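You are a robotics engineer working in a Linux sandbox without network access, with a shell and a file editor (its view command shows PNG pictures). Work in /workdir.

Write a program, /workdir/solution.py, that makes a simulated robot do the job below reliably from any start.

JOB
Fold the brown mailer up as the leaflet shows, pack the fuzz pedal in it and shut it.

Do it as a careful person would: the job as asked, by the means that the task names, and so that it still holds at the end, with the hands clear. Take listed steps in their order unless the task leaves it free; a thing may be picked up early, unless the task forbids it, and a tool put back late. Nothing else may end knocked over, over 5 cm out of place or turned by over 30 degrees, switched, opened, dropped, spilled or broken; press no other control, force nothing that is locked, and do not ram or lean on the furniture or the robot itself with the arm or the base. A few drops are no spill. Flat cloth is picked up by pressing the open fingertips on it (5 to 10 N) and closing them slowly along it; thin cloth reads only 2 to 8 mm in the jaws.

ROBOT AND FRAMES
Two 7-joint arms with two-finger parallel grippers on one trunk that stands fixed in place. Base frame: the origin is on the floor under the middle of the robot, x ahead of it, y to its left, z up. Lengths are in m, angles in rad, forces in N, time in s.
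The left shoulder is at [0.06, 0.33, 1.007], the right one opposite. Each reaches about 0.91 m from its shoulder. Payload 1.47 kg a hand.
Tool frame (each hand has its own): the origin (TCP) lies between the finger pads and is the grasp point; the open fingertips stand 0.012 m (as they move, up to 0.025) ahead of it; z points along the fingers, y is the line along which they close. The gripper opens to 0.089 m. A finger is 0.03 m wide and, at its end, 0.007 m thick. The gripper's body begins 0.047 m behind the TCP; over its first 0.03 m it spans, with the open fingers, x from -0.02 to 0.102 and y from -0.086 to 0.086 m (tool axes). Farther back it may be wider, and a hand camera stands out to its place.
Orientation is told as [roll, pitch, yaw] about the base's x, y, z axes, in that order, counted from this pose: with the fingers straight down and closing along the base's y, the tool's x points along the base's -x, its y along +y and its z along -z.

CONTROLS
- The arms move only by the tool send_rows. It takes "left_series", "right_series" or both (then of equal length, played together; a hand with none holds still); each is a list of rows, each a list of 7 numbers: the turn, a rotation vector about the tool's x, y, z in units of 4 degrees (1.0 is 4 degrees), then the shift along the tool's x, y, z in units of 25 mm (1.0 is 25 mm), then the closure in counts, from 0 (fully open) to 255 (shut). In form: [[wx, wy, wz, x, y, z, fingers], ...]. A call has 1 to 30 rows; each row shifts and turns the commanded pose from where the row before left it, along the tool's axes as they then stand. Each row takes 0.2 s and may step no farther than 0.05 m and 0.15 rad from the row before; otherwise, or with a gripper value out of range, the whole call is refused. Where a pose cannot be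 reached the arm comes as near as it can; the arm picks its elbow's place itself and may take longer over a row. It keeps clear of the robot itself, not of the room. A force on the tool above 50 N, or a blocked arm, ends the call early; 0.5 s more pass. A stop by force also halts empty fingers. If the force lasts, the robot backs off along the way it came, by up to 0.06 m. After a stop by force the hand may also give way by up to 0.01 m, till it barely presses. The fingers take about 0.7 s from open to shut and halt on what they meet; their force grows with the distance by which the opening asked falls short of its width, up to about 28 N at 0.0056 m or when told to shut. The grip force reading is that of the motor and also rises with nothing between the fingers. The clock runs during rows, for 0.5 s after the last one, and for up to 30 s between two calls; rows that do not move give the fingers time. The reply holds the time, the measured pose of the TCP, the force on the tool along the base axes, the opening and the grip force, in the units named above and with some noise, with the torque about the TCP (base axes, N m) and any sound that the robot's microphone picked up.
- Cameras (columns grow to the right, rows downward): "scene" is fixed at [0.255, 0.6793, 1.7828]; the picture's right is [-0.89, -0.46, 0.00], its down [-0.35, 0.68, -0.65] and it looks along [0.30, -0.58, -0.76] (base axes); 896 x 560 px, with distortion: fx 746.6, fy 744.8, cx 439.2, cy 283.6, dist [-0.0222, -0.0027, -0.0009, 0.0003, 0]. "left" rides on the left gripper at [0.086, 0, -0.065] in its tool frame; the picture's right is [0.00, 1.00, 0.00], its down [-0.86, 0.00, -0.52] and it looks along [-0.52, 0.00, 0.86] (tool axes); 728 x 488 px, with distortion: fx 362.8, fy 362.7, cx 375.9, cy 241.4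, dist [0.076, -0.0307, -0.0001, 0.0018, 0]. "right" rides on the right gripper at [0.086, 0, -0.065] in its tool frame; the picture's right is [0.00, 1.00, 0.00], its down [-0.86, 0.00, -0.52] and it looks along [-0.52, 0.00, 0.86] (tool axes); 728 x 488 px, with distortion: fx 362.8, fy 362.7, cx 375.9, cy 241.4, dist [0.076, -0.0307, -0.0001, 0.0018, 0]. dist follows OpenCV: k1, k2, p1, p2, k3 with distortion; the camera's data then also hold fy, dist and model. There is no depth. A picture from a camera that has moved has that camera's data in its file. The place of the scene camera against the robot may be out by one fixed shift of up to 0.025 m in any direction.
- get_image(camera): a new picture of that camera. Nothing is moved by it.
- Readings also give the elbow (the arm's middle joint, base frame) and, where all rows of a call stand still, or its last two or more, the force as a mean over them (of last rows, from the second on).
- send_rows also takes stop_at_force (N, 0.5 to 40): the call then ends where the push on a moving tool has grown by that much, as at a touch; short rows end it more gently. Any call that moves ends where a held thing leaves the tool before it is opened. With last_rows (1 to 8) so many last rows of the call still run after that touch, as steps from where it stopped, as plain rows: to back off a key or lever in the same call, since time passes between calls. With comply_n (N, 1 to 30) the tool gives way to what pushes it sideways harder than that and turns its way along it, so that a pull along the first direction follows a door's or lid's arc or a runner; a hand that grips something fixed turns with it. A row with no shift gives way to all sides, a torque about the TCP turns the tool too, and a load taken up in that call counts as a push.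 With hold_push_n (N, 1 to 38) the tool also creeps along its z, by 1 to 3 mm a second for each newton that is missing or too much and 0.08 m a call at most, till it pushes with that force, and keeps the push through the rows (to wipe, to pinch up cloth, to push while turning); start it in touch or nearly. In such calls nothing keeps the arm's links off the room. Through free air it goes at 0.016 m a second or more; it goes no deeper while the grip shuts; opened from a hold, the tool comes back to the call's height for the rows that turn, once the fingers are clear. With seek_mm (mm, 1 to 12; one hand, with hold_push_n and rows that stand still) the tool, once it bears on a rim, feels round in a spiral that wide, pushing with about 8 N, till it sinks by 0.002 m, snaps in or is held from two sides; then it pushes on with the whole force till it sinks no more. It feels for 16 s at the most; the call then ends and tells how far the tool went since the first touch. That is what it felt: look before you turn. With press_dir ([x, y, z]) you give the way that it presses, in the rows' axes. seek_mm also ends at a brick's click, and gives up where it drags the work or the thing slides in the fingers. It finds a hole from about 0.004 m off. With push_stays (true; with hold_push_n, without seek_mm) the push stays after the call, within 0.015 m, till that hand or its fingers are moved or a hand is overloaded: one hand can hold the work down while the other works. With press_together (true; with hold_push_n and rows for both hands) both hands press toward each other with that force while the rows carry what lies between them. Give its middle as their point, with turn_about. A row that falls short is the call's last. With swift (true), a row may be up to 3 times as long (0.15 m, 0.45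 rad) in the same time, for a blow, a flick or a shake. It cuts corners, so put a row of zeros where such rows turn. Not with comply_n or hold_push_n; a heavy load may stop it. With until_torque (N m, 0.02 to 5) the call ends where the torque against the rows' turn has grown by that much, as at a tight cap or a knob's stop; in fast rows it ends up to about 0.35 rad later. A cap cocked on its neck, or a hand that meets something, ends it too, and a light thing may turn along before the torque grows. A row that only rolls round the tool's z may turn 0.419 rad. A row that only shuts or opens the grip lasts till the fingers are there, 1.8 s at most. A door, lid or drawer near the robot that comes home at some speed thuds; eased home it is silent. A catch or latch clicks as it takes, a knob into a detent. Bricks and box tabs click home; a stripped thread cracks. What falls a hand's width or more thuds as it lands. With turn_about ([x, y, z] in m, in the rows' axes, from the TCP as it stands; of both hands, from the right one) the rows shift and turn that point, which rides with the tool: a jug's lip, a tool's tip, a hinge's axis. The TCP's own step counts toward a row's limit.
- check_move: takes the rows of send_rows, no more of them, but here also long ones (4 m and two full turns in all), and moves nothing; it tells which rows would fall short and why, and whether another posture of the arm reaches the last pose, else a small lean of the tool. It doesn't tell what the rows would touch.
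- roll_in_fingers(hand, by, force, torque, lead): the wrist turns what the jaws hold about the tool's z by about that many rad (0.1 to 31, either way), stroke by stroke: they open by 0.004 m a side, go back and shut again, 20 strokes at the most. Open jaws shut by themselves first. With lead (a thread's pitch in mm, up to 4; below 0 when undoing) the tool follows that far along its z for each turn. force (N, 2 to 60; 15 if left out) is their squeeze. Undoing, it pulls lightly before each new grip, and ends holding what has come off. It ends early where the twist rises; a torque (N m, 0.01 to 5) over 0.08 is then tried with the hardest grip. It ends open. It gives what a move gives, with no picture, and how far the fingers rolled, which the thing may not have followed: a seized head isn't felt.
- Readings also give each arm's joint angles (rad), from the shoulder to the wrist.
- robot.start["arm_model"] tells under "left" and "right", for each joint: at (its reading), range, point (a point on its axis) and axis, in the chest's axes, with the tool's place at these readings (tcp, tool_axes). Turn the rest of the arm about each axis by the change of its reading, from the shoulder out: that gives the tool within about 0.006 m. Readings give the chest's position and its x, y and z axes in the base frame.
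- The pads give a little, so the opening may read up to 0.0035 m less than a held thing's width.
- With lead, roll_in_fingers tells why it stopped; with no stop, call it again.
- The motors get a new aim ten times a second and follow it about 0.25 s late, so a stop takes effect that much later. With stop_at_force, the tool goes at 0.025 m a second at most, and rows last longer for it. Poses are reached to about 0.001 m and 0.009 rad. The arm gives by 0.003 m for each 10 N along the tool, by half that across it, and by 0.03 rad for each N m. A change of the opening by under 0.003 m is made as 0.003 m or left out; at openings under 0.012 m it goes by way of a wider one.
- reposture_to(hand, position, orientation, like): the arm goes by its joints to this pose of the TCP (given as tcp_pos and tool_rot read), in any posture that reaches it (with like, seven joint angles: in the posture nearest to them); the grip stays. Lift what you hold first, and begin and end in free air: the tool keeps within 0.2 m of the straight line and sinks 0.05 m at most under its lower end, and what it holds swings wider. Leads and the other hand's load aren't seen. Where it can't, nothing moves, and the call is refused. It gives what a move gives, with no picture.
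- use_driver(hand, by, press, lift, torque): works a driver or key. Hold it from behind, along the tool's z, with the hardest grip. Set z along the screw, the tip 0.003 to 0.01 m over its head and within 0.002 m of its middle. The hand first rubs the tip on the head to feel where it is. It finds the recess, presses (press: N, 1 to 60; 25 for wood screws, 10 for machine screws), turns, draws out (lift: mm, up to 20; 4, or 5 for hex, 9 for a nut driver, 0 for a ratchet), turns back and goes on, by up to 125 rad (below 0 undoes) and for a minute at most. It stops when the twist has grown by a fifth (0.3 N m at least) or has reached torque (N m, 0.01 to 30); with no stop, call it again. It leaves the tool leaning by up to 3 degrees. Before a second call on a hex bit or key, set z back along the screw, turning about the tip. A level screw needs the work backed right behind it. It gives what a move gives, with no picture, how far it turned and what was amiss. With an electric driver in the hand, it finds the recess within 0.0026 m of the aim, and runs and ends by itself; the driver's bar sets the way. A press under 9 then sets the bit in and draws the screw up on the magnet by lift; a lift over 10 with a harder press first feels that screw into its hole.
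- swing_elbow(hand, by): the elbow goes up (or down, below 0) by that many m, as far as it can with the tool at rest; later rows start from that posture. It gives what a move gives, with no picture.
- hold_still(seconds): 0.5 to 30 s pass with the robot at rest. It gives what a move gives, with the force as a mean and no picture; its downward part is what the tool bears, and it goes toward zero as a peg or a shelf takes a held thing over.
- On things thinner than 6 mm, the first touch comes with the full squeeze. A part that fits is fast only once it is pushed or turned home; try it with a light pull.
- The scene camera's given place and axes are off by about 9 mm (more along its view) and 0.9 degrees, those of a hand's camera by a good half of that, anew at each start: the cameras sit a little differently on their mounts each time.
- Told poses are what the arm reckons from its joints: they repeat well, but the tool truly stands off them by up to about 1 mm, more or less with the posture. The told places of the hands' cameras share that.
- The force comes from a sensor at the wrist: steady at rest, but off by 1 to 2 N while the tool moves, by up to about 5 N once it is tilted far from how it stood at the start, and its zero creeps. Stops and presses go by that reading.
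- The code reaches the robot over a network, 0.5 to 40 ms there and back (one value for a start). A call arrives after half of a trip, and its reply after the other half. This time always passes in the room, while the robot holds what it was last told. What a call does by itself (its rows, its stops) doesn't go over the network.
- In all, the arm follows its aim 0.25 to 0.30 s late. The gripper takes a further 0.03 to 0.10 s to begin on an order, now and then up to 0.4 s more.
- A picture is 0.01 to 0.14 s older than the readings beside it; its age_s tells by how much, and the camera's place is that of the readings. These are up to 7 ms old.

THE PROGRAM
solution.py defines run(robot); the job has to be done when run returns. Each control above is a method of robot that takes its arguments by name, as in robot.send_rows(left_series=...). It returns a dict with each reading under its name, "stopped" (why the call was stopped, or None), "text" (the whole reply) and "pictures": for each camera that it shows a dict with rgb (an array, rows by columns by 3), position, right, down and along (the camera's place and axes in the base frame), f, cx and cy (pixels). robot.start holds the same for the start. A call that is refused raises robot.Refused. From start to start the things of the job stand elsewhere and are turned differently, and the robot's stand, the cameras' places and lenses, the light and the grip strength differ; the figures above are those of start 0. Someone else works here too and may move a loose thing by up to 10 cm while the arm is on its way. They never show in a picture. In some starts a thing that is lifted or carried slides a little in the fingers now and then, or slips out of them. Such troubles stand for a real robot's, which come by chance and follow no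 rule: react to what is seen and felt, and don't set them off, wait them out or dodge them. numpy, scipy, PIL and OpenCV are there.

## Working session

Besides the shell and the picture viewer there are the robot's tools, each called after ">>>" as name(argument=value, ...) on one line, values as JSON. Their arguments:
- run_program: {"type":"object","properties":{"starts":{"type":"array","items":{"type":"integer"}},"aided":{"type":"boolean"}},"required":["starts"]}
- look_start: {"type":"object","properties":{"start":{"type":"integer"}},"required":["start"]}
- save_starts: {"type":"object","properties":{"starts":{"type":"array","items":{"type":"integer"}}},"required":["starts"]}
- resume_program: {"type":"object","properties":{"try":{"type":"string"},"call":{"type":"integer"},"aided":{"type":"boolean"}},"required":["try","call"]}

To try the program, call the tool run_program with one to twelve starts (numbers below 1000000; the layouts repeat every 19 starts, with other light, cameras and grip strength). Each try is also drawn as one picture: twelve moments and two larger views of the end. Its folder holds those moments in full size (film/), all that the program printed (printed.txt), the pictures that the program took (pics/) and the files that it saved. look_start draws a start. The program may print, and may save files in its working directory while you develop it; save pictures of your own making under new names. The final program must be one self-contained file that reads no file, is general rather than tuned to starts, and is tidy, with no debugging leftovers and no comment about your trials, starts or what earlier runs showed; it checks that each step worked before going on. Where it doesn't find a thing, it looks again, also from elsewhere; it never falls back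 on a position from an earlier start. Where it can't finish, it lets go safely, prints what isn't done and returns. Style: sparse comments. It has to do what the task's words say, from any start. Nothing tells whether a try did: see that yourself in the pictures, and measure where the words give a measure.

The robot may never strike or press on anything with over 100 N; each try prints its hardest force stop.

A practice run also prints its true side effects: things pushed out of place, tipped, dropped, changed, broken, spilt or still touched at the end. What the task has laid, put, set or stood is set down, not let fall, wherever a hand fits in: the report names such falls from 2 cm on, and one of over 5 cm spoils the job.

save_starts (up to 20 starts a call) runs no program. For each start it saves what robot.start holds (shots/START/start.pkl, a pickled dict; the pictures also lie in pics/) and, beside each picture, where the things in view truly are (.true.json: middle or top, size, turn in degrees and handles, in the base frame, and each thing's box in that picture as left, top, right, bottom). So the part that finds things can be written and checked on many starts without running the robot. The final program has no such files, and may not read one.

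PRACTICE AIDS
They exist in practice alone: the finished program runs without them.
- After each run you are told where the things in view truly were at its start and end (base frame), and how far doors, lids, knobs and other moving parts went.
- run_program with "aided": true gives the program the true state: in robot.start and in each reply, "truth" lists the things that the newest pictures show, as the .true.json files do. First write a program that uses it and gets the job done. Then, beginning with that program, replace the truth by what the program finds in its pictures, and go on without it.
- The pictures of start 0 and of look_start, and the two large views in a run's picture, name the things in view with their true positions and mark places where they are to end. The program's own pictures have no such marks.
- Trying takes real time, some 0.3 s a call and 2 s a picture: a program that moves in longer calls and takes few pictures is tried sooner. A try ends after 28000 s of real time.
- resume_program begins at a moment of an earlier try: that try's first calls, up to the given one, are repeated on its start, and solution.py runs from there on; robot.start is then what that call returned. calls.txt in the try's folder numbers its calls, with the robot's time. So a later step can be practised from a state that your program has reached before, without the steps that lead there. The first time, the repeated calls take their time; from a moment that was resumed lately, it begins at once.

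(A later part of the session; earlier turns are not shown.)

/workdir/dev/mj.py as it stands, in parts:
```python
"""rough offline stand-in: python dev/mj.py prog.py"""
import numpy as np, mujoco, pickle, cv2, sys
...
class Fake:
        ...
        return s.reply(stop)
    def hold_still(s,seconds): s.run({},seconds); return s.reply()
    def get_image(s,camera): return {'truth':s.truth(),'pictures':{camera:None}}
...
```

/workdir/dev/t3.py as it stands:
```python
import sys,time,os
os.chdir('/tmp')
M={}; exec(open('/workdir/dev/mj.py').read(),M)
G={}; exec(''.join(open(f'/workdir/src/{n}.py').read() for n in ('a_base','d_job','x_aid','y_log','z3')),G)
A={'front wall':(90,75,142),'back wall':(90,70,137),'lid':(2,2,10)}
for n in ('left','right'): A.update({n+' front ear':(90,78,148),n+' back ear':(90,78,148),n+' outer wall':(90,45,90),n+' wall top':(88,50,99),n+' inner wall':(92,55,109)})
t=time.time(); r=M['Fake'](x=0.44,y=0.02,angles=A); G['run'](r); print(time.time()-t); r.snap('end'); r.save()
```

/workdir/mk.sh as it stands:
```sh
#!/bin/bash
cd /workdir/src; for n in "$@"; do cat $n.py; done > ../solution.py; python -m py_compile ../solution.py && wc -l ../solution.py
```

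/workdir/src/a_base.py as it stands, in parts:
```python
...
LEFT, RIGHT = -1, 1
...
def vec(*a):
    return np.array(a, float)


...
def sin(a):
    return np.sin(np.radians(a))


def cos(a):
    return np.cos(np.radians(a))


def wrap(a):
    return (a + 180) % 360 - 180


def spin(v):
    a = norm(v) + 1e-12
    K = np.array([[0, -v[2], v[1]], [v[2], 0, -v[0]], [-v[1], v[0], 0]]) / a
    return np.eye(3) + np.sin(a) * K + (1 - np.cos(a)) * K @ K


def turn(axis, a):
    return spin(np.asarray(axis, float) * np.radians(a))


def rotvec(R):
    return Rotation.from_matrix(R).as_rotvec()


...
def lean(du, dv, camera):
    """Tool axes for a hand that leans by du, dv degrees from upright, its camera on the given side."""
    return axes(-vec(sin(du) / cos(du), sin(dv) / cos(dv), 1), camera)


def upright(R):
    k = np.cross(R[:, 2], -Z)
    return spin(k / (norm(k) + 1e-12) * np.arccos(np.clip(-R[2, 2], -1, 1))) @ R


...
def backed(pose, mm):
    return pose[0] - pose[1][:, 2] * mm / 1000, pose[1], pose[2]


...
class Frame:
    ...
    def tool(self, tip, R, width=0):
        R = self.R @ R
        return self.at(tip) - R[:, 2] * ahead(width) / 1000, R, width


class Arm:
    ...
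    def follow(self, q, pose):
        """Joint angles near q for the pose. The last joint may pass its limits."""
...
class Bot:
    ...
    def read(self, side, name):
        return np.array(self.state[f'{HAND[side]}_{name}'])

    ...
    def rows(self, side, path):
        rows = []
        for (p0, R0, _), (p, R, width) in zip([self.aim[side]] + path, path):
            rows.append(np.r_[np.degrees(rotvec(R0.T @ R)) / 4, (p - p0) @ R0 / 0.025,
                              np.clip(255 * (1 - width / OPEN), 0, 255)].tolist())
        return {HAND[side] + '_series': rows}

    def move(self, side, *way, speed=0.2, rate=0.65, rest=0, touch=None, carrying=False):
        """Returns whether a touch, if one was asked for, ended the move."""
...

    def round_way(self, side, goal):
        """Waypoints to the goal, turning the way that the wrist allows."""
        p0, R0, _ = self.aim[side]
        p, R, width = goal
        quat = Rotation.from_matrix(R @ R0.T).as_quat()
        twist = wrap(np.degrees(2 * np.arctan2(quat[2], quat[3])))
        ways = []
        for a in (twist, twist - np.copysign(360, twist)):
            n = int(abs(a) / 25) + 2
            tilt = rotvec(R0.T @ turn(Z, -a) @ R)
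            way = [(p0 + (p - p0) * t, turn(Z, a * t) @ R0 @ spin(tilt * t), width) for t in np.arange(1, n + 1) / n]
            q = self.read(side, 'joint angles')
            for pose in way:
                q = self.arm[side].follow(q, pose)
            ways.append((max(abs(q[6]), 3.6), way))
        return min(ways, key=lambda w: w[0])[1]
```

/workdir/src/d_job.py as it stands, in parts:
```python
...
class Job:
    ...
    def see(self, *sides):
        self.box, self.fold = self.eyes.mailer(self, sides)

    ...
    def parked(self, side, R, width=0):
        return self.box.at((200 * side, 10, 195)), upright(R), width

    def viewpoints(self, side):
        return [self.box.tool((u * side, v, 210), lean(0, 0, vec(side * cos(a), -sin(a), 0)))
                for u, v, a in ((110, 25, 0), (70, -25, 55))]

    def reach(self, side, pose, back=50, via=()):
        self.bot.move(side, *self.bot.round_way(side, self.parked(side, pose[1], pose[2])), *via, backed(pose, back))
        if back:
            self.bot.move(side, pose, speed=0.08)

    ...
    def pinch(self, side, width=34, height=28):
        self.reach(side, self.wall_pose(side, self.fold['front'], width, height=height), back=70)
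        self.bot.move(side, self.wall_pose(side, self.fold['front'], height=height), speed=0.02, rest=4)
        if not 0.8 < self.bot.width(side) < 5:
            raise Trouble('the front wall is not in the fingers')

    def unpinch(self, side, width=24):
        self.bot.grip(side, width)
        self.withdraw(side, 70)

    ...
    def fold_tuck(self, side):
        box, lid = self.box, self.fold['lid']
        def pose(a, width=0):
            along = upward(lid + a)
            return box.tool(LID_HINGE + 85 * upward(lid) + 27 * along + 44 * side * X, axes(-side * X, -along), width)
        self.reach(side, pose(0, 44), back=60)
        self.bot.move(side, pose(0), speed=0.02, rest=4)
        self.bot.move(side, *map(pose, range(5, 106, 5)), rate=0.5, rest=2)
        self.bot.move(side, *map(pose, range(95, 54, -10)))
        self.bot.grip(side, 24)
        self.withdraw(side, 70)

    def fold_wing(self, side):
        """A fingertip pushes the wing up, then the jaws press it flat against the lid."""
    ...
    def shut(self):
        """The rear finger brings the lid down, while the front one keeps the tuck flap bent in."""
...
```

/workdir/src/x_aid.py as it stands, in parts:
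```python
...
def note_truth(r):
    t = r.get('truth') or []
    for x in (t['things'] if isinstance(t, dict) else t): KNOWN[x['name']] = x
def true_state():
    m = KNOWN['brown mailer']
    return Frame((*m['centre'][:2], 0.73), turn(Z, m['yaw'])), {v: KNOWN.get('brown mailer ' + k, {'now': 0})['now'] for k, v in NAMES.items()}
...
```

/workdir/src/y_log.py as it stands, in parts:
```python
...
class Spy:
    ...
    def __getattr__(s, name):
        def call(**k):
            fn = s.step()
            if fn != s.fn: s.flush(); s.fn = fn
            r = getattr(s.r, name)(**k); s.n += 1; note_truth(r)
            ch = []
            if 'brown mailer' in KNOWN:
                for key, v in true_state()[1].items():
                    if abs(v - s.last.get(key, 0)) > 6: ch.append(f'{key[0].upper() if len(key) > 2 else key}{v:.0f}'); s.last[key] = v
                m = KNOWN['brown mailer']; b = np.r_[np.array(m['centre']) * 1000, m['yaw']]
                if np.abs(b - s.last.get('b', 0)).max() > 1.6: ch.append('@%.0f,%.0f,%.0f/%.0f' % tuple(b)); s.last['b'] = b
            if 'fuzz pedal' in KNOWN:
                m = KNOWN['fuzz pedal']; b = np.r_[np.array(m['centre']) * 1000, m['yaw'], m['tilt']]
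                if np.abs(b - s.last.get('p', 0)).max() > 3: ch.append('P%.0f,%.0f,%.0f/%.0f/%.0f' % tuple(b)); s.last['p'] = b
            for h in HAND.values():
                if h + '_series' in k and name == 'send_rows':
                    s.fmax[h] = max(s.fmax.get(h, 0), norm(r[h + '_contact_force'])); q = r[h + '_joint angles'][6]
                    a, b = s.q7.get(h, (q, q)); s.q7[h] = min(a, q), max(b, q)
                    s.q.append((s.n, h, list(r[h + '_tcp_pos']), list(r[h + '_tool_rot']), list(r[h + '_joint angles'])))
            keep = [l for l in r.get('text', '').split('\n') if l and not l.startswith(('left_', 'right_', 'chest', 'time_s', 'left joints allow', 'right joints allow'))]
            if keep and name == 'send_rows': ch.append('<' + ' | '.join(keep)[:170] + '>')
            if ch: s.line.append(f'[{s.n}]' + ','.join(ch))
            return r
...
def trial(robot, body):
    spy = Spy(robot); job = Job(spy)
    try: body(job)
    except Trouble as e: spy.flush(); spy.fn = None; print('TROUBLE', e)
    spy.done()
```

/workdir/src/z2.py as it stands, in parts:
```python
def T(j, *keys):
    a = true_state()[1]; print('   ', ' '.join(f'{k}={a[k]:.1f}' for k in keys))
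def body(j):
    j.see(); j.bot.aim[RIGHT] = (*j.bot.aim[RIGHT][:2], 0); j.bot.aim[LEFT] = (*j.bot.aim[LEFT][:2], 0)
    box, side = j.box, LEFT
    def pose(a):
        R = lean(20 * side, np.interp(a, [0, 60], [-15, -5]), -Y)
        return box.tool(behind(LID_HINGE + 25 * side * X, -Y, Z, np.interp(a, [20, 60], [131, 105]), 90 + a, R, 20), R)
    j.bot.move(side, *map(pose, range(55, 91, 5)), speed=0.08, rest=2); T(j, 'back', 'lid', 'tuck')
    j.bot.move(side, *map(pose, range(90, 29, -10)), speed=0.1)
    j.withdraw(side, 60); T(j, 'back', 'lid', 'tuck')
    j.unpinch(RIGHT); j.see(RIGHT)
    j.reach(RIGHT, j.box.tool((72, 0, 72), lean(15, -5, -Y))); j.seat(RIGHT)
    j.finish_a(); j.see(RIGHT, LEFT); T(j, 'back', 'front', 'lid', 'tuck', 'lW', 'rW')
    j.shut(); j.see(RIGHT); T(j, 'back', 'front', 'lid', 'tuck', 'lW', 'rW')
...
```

View /workdir/dbg/a.png

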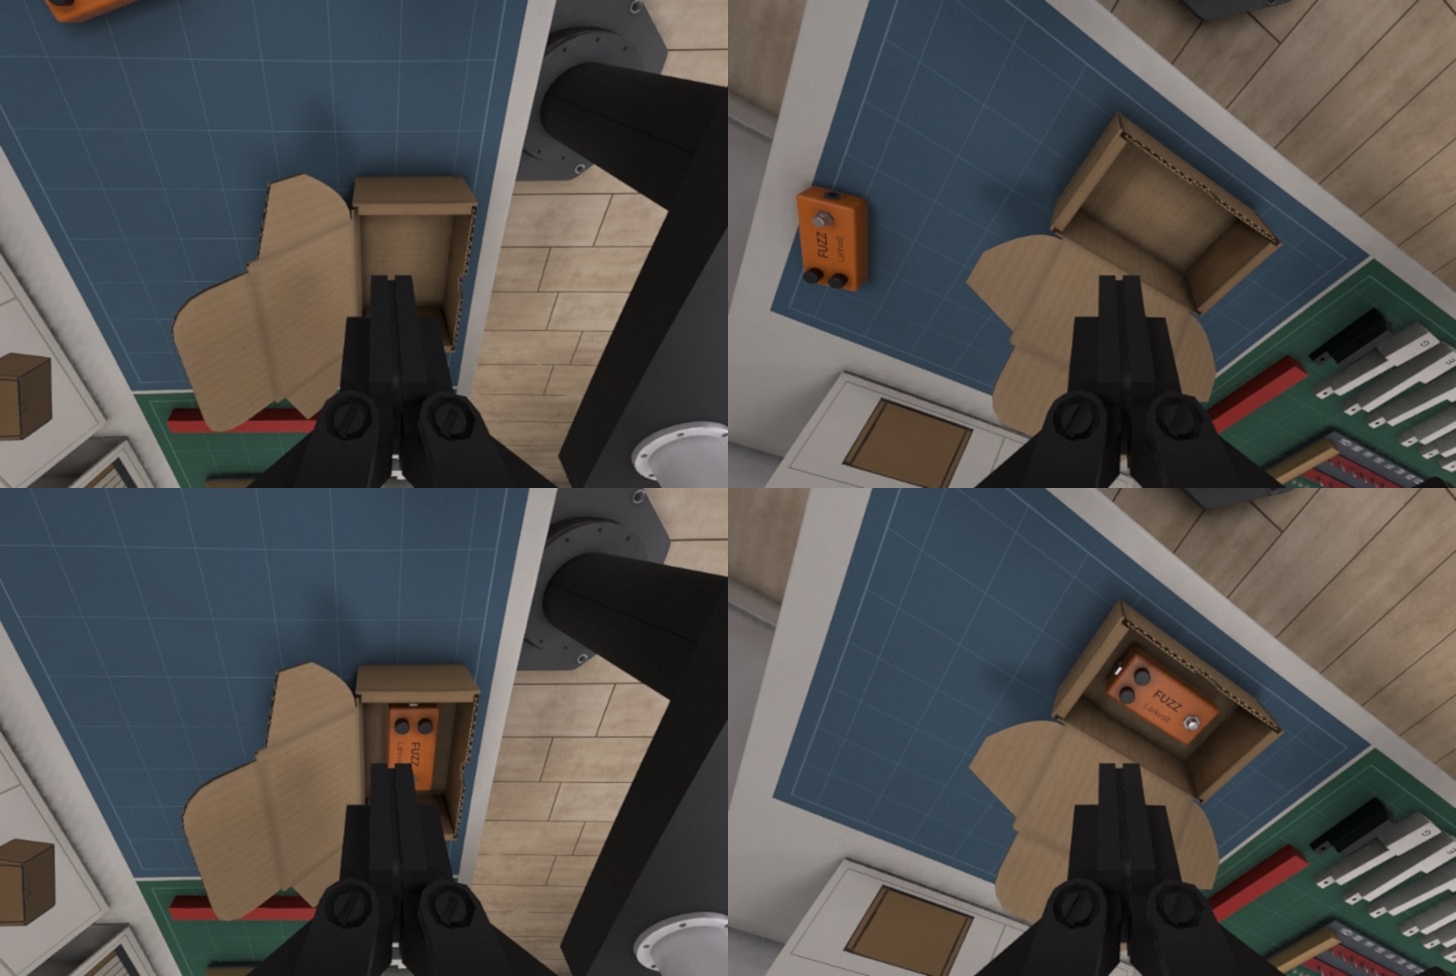

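```bash
cd /workdir; python - <<'E'
s=open('src/a_base.py').read()
i=s.index("    def round_way")
s=s[:i]+'''    def possible(self, side, way):
        return 'short' not in self.robot.check_move(**self.rows(side, way[:30]))['text']

    def round_way(self, side, goal, then=()):
        """Waypoints to the goal, turning the way that leaves the wrist room for the poses to follow."""
        p0, R0, _ = self.aim[side]
        p, R, width = goal
        quat = Rotation.from_matrix(R @ R0.T).as_quat()
        twist = wrap(np.degrees(2 * np.arctan2(quat[2], quat[3])))
        ways = []
        for a in (twist, twist - np.copysign(360, twist)):
            n = int(abs(a) / 25) + 2
            tilt = rotvec(R0.T @ turn(Z, -a) @ R)
            way = [(p0 + (p - p0) * t, turn(Z, a * t) @ R0 @ spin(tilt * t), width) for t in np.arange(1, n + 1) / n]
            q, rolls = self.read(side, 'joint angles'), []
            for pose in way + list(then):
                q = self.arm[side].follow(q, pose)
                rolls.append(abs(q[6]))
            ways.append((max(2.9, *rolls[n - 1:]), way))
        ways = [way for _, way in sorted(ways, key=lambda w: w[0])]
        return next((way for way in ways if self.possible(side, way + list(then))), ways[0])
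'''
open('src/a_base.py','w').write(s)
s=open('src/d_job.py').read()
s=s.replace("""    def reach(self, side, pose, back=50, via=()):
        self.bot.move(side, *self.bot.round_way(side, self.parked(side, pose[1], pose[2])), *via, backed(pose, back))""","""    def reach(self, side, pose, back=50, via=(), then=()):
        way = [*via, backed(pose, back)]
        self.bot.move(side, *self.bot.round_way(side, self.parked(side, *pose[1:]), [*way, pose, *then]), *way)""")
s=s.replace("self.reach(side, pose(0, 44), back=60)","self.reach(side, pose(0, 44), back=60, then=[pose(55), pose(105)])")
s=s.replace("""lean(0, 0, vec(side * cos(a), -sin(a), 0)))
                for u, v, a in ((110, 25, 0), (70, -25, 55))]""","""lean(0, 0, vec(side * cos(a), -sin(a), 0)), 70)
                for u, v, a in ((70, 30, 0), (45, 10, 55))]""").replace("(u * side, v, 210)","(u * side, v, 235)")
open('src/d_job.py','w').write(s)
s=open('src/y_log.py').read()
s=s.replace("""            r = getattr(s.r, name)(**k); s.n += 1; note_truth(r)""","""            r = getattr(s.r, name)(**k)
            if name == 'check_move':
                if 'short' in r['text'] or not hasattr(s, 'seen_check'): s.line.append('{' + r['text'][:250] + '}')
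                s.seen_check = 1
                return r
            s.n += 1; note_truth(r)""")
open('src/y_log.py','w').write(s)
s=open('dev/mj.py').read()
s=s.replace("    def hold_still","    def check_move(s,**k): return {'text':''}\n    def hold_still")
open('dev/mj.py','w').write(s)
open('src/z2.py','w').write('''def T(j, *keys):
    a = true_state()[1]; print('   ', ' '.join(f'{k}={a[k]:.1f}' for k in keys))
def body(j):
    j.see(); j.bot.aim[RIGHT] = (*j.bot.aim[RIGHT][:2], 0); j.bot.aim[LEFT] = (*j.bot.aim[LEFT][:2], 0)
    j.fold_tuck(LEFT); j.see(LEFT); T(j, 'back', 'front', 'lid', 'tuck', 'lW', 'rW')
    j.fold_wing(LEFT)
    j.unpinch(RIGHT, 12); j.see(LEFT); T(j, 'back', 'front', 'lid', 'tuck', 'lW', 'rW')
    j.pinch(LEFT, width=16, height=41)
    j.fold_wing(RIGHT)
    j.unpinch(LEFT, 12)
    j.see(RIGHT); T(j, 'back', 'front', 'lid', 'tuck', 'lW', 'rW')
    j.shut(); j.see(RIGHT); T(j, 'back', 'front', 'lid', 'tuck', 'lW', 'rW')
def run(robot): trial(robot, body)
''')
E
python dev/t3.py | cut -c1-260; ./mk.sh a_base d_job x_aid y_log z2
```

```text
1-1 see: [1]F90,B90,lF89,lB89,lO89,lT75,lI98,rF89,rB89,rO89,rT75,rI98,@440,20,732/-90,P633,-200,746/-163/0 | F q7
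2-3 -: [2]lI86,rI86 | F l0 r0 q7 l-3.0..-3.0 r-2.7..-2.7
4-7 pinch:  | F r0 q7 r0.1..1.5
8-13 open_lid: [10]L-87 [11]L-47 | F l2 q7 l-3.1..-2.7
14-16 unpinch:  | F r0 q7 r1.4..1.9
17-23 see:  | F r0 q7 r-3.4..2.2
24-34 pack: [28]P633,-200,765/-163/0 [29]P438,20,824/90/0 [30]P438,20,759/90/0 [31]P438,20,748/90/0 [32]<!! lid~right LINK 0.0> | F r4 q7 r-0.1..2.3
35-41 see:  | F r0 q7 r-3.4..2.2
42-45 pinch:  | F r1 q7 r0.4..1.5
46-55 fold_tuck: [51]L-38,T98,lW-6,P460,29,748/90/0,<!! left lid wing~left LINK 2.2> [52]T50,lW-0,@442,23,734/-90,<!! left lid wing~left LINK 2.8> [53]L-46,@440,20,732/-90 | F l7 q7 l-0.6..2.1
56-65 fold_wing: [59]L-27,lW70,@440,20,734/-90,P460,26,752/90/2 [60]L-34,lW80,P460,23,750/90/1 [61]L-45,lW167,@440,19,732/-90 [62]lW180 [63]lW95 | F l4 q7 l-2.1..-0.8
66-68 unpinch:  | F r0 q7 r1.4..1.9
69-74 see:  | F l0 q7 l2.1..3.1
75-77 pinch:  | F l0 q7 l1.3..1.5
78-87 fold_wing: [81]L-26,rW70,@440,20,734/-90 [82]rW78 [83]L-45,rW167,@440,21,732/-90 [84]rW180 [85]rW95 | F r4 q7 r-2.1..-0.7
88-90 unpinch:  | F l0 q7 l1.3..1.8
91-97 see:  | F r0 q7 r-3.4..2.2
98-115 shut: [101]@440,19,732/-90 [104]L43,@437,16,732/-92,P458,19,749/88/0 [106]T118,@436,14,732/-93 [107]L65 [108]T103,P456,15,749/87/0 [109]L94,T85,lW102,rW102,@435,12,732/-93 [110]L83,T96 | F l15 r6 q7 l1.7..1.8 r0.4..3.8
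116-116 see:  | F q7
35.149340867996216
688 ../solution.py
```

```bash
cd /workdir; python - <<'E'
s=open('src/d_job.py').read()
i=s.index("    def viewpoints"); j=s.index("    def reach")
s=s[:i]+'''    def viewpoints(self, side):
        if upright(self.bot.aim[side][1])[:, 0] @ self.box.R[:, 1] < -0.9:
            return [self.box.tool((u * side, v, 235), lean(0, 0, -Y), 70) for u, v in ((150, -10), (50, 0))]
        return [self.box.tool((u * side, v, 235), lean(0, 0, side * X), 70) for u, v in ((90, -40), (70, 70))]

'''+s[j:]
open('src/d_job.py','w').write(s)
E
./mk.sh a_base d_job x_aid y_log z2
```

```text
689 ../solution.py
```

>>> resume_program(try="035_start0", call=210, aided=true)

```text
start 0: the program ran to its end; ended at 619 s after 95 calls; force stops 0; side effects: none; picture: runs/036_start0/film.png
truly, at the start (base frame, m): brown mailer middle [0.492, -0.023, 0.732], turned -104.0 degrees; fuzz pedal middle [0.633, -0.2, 0.745], turned -163.0 degrees; brown mailer inside top [0.496, -0.024, 0.733], turned -104.0 degrees; brown mailer left front ear middle [0.447, 0.083, 0.732], turned to -0.0 degrees (shut 90.0, open 0.0); brown mailer left outer wall middle [0.518, 0.077, 0.732], turned to -0.0 degrees (shut 90.0, open 0.0); brown mailer left wall top middle [0.525, 0.107, 0.732], turned to -0.0 degrees (shut 90.0, open 0.0); brown mailer left inner wall middle [0.533, 0.136, 0.732], turned to 0.0 degrees (shut 90.0, open 0.0); brown mailer front wall middle [0.423, -0.005, 0.732], turned to -0.0 degrees (shut 90.0, open 0.0); brown mailer left back ear middle [0.583, 0.048, 0.732], turned to 0.0 degrees (shut 90.0, open 0.0); black piano key middle [0.447, 0.286, 0.744], turned -88.0 degrees; brown mailer back wall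 middle [0.562, -0.041, 0.732], turned to -0.1 degrees (shut 90.0, open 0.0); brown mailer right inner wall middle [0.452, -0.182, 0.732], turned to 0.0 degrees (shut 90.0, open 0.0); brown mailer right wall top middle [0.459, -0.153, 0.732], turned to -0.0 degrees (shut 90.0, open 0.0); brown mailer right front ear middle [0.402, -0.094, 0.732], turned to -0.0 degrees (shut 90.0, open 0.0); brown mailer left lid wing middle [0.65, 0.024, 0.732], turned to -0.0 degrees (shut 90.0, open 0.0); brown mailer right outer wall middle [0.467, -0.123, 0.732], turned to -0.0 degrees (shut 90.0, open 0.0)
truly, at the end (base frame, m): brown mailer middle [0.443, 0.019, 0.731], turned -91.0 degrees; fuzz pedal middle [0.44, 0.018, 0.748], turned 89.0 degrees; brown mailer inside top [0.447, 0.019, 0.733], turned -91.0 degrees; brown mailer right wall top middle [0.442, -0.054, 0.787], turned to 83.9 degrees (shut 90.0, open 0.0); brown mailer left wall top middle [0.443, 0.092, 0.787], turned to 85.4 degrees (shut 90.0, open 0.0); black piano key middle [0.447, 0.286, 0.744], turned -88.0 degrees; brown mailer right outer wall middle [0.442, -0.057, 0.759], turned to 89.5 degrees (shut 90.0, open 0.0); brown mailer right inner wall middle [0.442, -0.05, 0.76], turned to 95.3 degrees (shut 90.0, open 0.0); brown mailer left outer wall middle [0.443, 0.095, 0.759], turned to 89.5 degrees (shut 90.0, open 0.0); brown mailer right lid wing middle [0.444, -0.044, 0.765], turned to 95.5 degrees (shut 90.0, open 0.0); brown mailer right front ear middle [0.416, -0.054, 0.758], turned to 89.3 degrees (shut 90.0, open 0.0); brown mailer left inner wall middle [0.443, 0.088, 0.76], turned to 93.9 degrees (shut 90.0, open 0.0); brown mailer left lid wing middle [0.445, 0.082, 0.765], turned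 to 95.0 degrees (shut 90.0, open 0.0); g piano key middle [0.459, 0.338, 0.738], turned -93.0 degrees; brown mailer lid middle [0.443, 0.019, 0.784], turned to 91.5 degrees (shut 90.0, open 0.0); e piano key middle [0.459, 0.39, 0.738], turned -87.0 degrees
truly, parts that move: brown mailer left front ear turns from 90 (shut) to 0 (open) degrees: -0 at the start, -0 to 89.8 on the way, 89.3 at the end; brown mailer left outer wall turns from 90 (shut) to 0 (open) degrees: -0 at the start, -0 to 90.4 on the way, 89.5 at the end; brown mailer left wall top turns from 90 (shut) to 0 (open) degrees: -0 at the start, -0 to 85.4 on the way, 85.4 at the end; brown mailer left inner wall turns from 90 (shut) to 0 (open) degrees: 0 at the start, 0 to 94 on the way, 93.9 at the end; brown mailer front wall turns from 90 (shut) to 0 (open) degrees: -0 at the start, -0 to 91.2 on the way, 89.2 at the end; brown mailer left back ear turns from 90 (shut) to 0 (open) degrees: 0 at the start, 0 to 89.3 on the way, 89.3 at the end; brown mailer back wall turns from 90 (shut) to 0 (open) degrees: -0.1 at the start, -0.1 to 91.4 on the way, 91.2 at the end; brown mailer right inner wall turns from 90 (shut) to 0 (open) degrees: 0 at the start, 0 to 99.3 on the way, 95.3 at the end
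1-1 see: [1]F90,B89,L-43,lB89,lO90,lT85,lI94,rO90,rT84,rI95,@440,20,731/-90,P438,19,748/90/0 | F q7
2-10 fold_tuck: [6]T105 [7]T56 | F l3 q7 l0.3..1.9
    back=89.4 front=89.9 lid=-43.0 tuck=53.1 lW=0.6 rW=0.2
11-16 see: [12]rB89 | F l1 q7 l1.9..2.3
17-26 fold_wing: [20]L-25,lW73,@442,19,734/-91 [21]lW81,@440,19,732/-90 [22]L-43,lW170 [24]lW95 | F l3 q7 l-1.1..-0.4
27-29 unpinch:  | F r0 q7 r1.8..2.1
    back=90.0 front=89.8 lid=-41.2 tuck=52.9 lW=95.1 rW=0.2
30-35 see: [31]rF89 | F l1 q7 l2.0..2.3
36-38 pinch: [38]@442,20,731/-90 | F l1 q7 l1.1..1.7
39-48 fold_wing: [42]L-26,rW78,@442,20,733/-89 [43]@442,20,731/-90 [44]L-42,rW172 [46]rW96 | F r5 q7 r-1.1..-0.3
49-51 unpinch:  | F l1 q7 l1.1..2.0
    back=90.3 front=90.0 lid=-40.0 tuck=52.8 lW=95.0 rW=95.6
52-57 see: [53]lF89 | F r0 q7 r2.0..2.3
58-75 shut: [63]L43 [65]T108 [66]L66 [68]L92,T88 [72]<stopped in row 3 (left hand): the held thing left the tool; the commanded pose is now the measured one> | F l11 r6 q7 l1.5..2.0 r1.7..2.6
    back=91.2 front=89.2 lid=91.5 tuck=88.0 lW=95.0 rW=95.5
76-81 see:  | F r1 q7 r2.0..2.3
```

View /workdir/runs/036_start0/film.png

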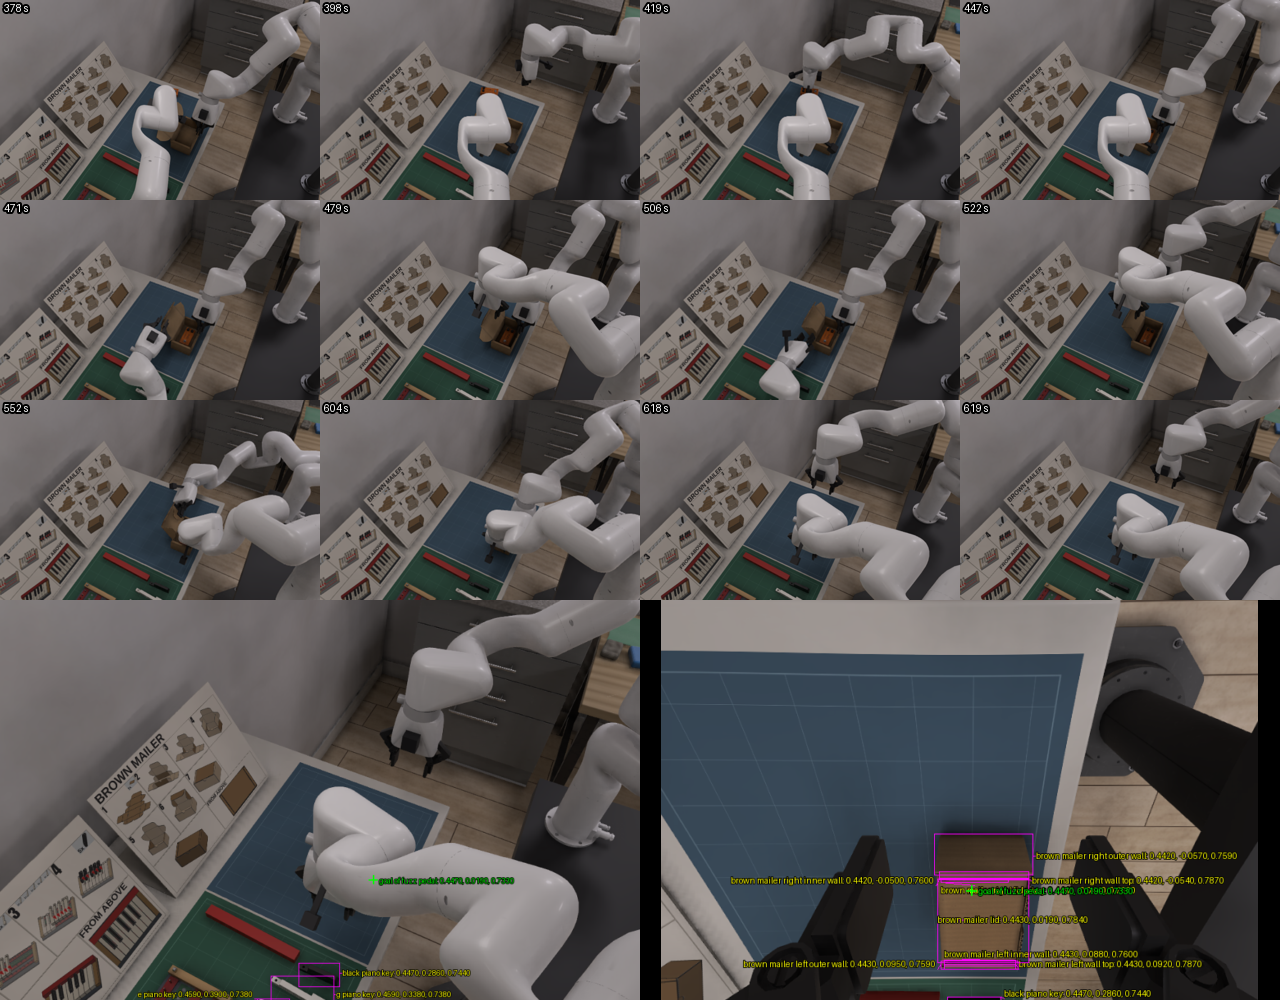

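```bash
cd /workdir; cp -r src /workdir/src_036
python - <<'E'
import pickle,cv2,numpy as np,glob
ims=[]
for f in sorted(glob.glob('runs/036_start0/see*.pkl')):
    d=pickle.load(open(f,'rb'))
    ims.append(np.hstack([p['rgb'][...,::-1] for _,_,p in d['pics']]))
cv2.imwrite('dbg/a.png',cv2.resize(np.vstack(ims),None,fx=0.75,fy=0.75,interpolation=cv2.INTER_AREA))
E
```

```text
(no output)
```

View /workdir/dbg/a.png

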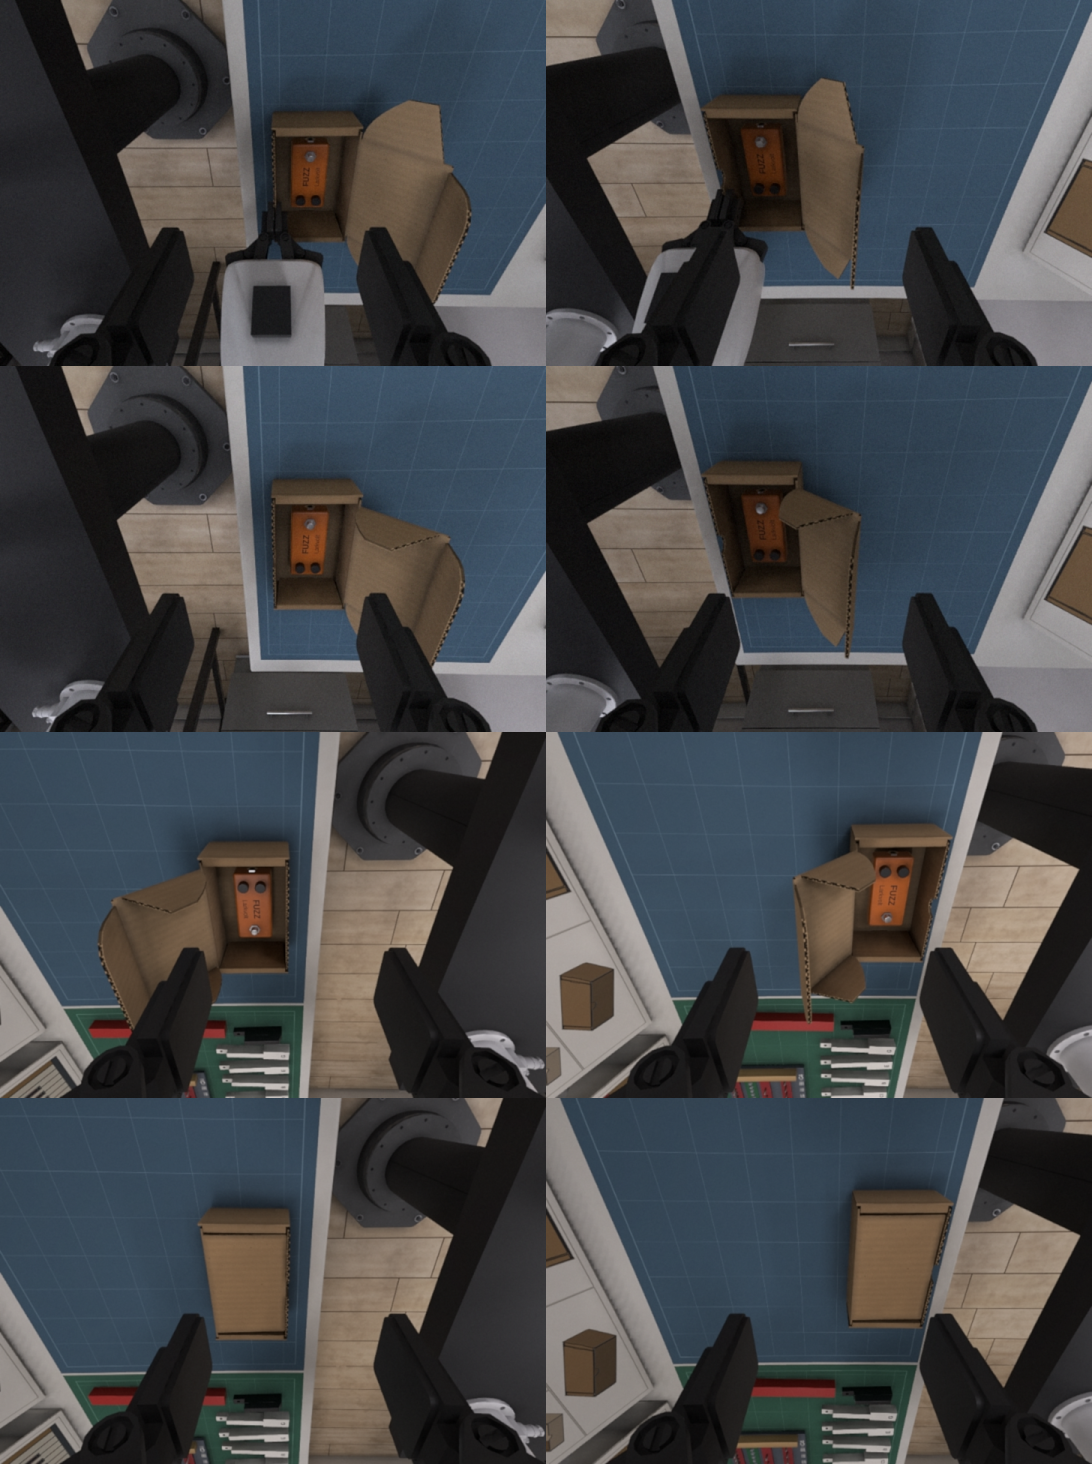

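```bash
cd /workdir; cat dev/vis.py dev/top.py; python - <<'E'
import cv2
for n in ('all_scene','top'): print(cv2.imread(f'dbg/{n}.png').shape)
E
```

```text
import numpy as np, cv2
def project(pic,P):
    P=np.asarray(P,float); d=P-pic['position']
    z=d@pic['along']; x=d@pic['right']/z; y=d@pic['down']/z
    k1,k2,p1,p2,k3=pic['dist']; r2=x*x+y*y; s=1+r2*(k1+r2*(k2+r2*k3))
    u=x*s+2*p1*x*y+p2*(r2+2*x*x); v=y*s+p1*(r2+2*y*y)+2*p2*x*y
    return np.stack([pic['f']*u+pic['cx'],pic['fy']*v+pic['cy']],-1)
def ortho(pic,o,ax,ay,xs,ys):
    G=o+xs[None,:,None]*ax+ys[:,None,None]*ay
    uv=project(pic,G).astype(np.float32)
    return cv2.remap(np.ascontiguousarray(pic['rgb'][...,::-1]),uv[...,0],uv[...,1],cv2.INTER_CUBIC)
def grid(im,xs,ys,step=0.02,col=(0,255,255)):
    im=im.copy(); ov=im.copy()
    for k in range(-30,30):
        i=np.argmin(abs(xs-k*step))
        if abs(xs[i]-k*step)<4e-4: cv2.line(ov,(i,0),(i,len(ys)),col,1); cv2.putText(im,str(round(k*step*1000)),(i+2,12),0,0.4,col,1)
        i=np.argmin(abs(ys-k*step))
        if abs(ys[i]-k*step)<4e-4: cv2.line(ov,(0,i),(len(xs),i),col,1); cv2.putText(im,str(round(k*step*1000)),(2,i-2),0,0.4,col,1)
    return cv2.addWeighted(im,0.8,ov,0.2,0)
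import pickle,json,numpy as np,cv2,sys
sys.path.insert(0,'dev'); from vis import *
xs=np.arange(0.55,-0.5,-0.0035); ys=np.arange(1.0,0.15,-0.0035); out=[]
for k in range(19):
    st=pickle.load(open(f'shots/{k}/start.pkl','rb')); im=None
    for cam in ('scene','left','right'):
        pic={a:(np.array(b) if isinstance(b,list) else b) for a,b in st['pictures'][cam].items()}
        o=ortho(pic,np.array([0,0,0.73]),np.array([0,1.,0]),np.array([1.,0,0]),xs,ys)
        if im is None: im=o
        else:
            g=cv2.cvtColor(im,cv2.COLOR_BGR2HSV); G=np.array([0,0,0.73])+xs[None,:,None]*np.array([0,1.,0])+ys[:,None,None]*np.array([1.,0,0])
            d=G-pic['position']; ok=(d@pic['along']>0.75*np.linalg.norm(d,axis=2))&(o.max(2)>45)
            h=cv2.cvtColor(o,cv2.COLOR_BGR2HSV)
            m=ok&(g[...,1]<45)&(h[...,1]>60); im[m]=o[m]
    for x in (0.3,0.4,0.6,0.8): cv2.line(im,(0,int((1-x)/0.0035)),(400,int((1-x)/0.0035)),(0,255,255) if x==0.3 else (0,140,140),1)
    for y in (-0.2,0,0.2): cv2.line(im,(int((0.55-y)/0.0035),0),(int((0.55-y)/0.0035),400),(0,255,255) if y==0 else (0,140,140),1)
    cv2.putText(im,str(k),(4,18),0,0.6,(0,0,255),2); out.append(im)
out.append(out[0]*0)
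cv2.imwrite('dbg/top.png',np.vstack([np.hstack(out[i:i+5]) for i in range(0,20,5)]))
(1400, 1792, 3)
(972, 1500, 3)
```

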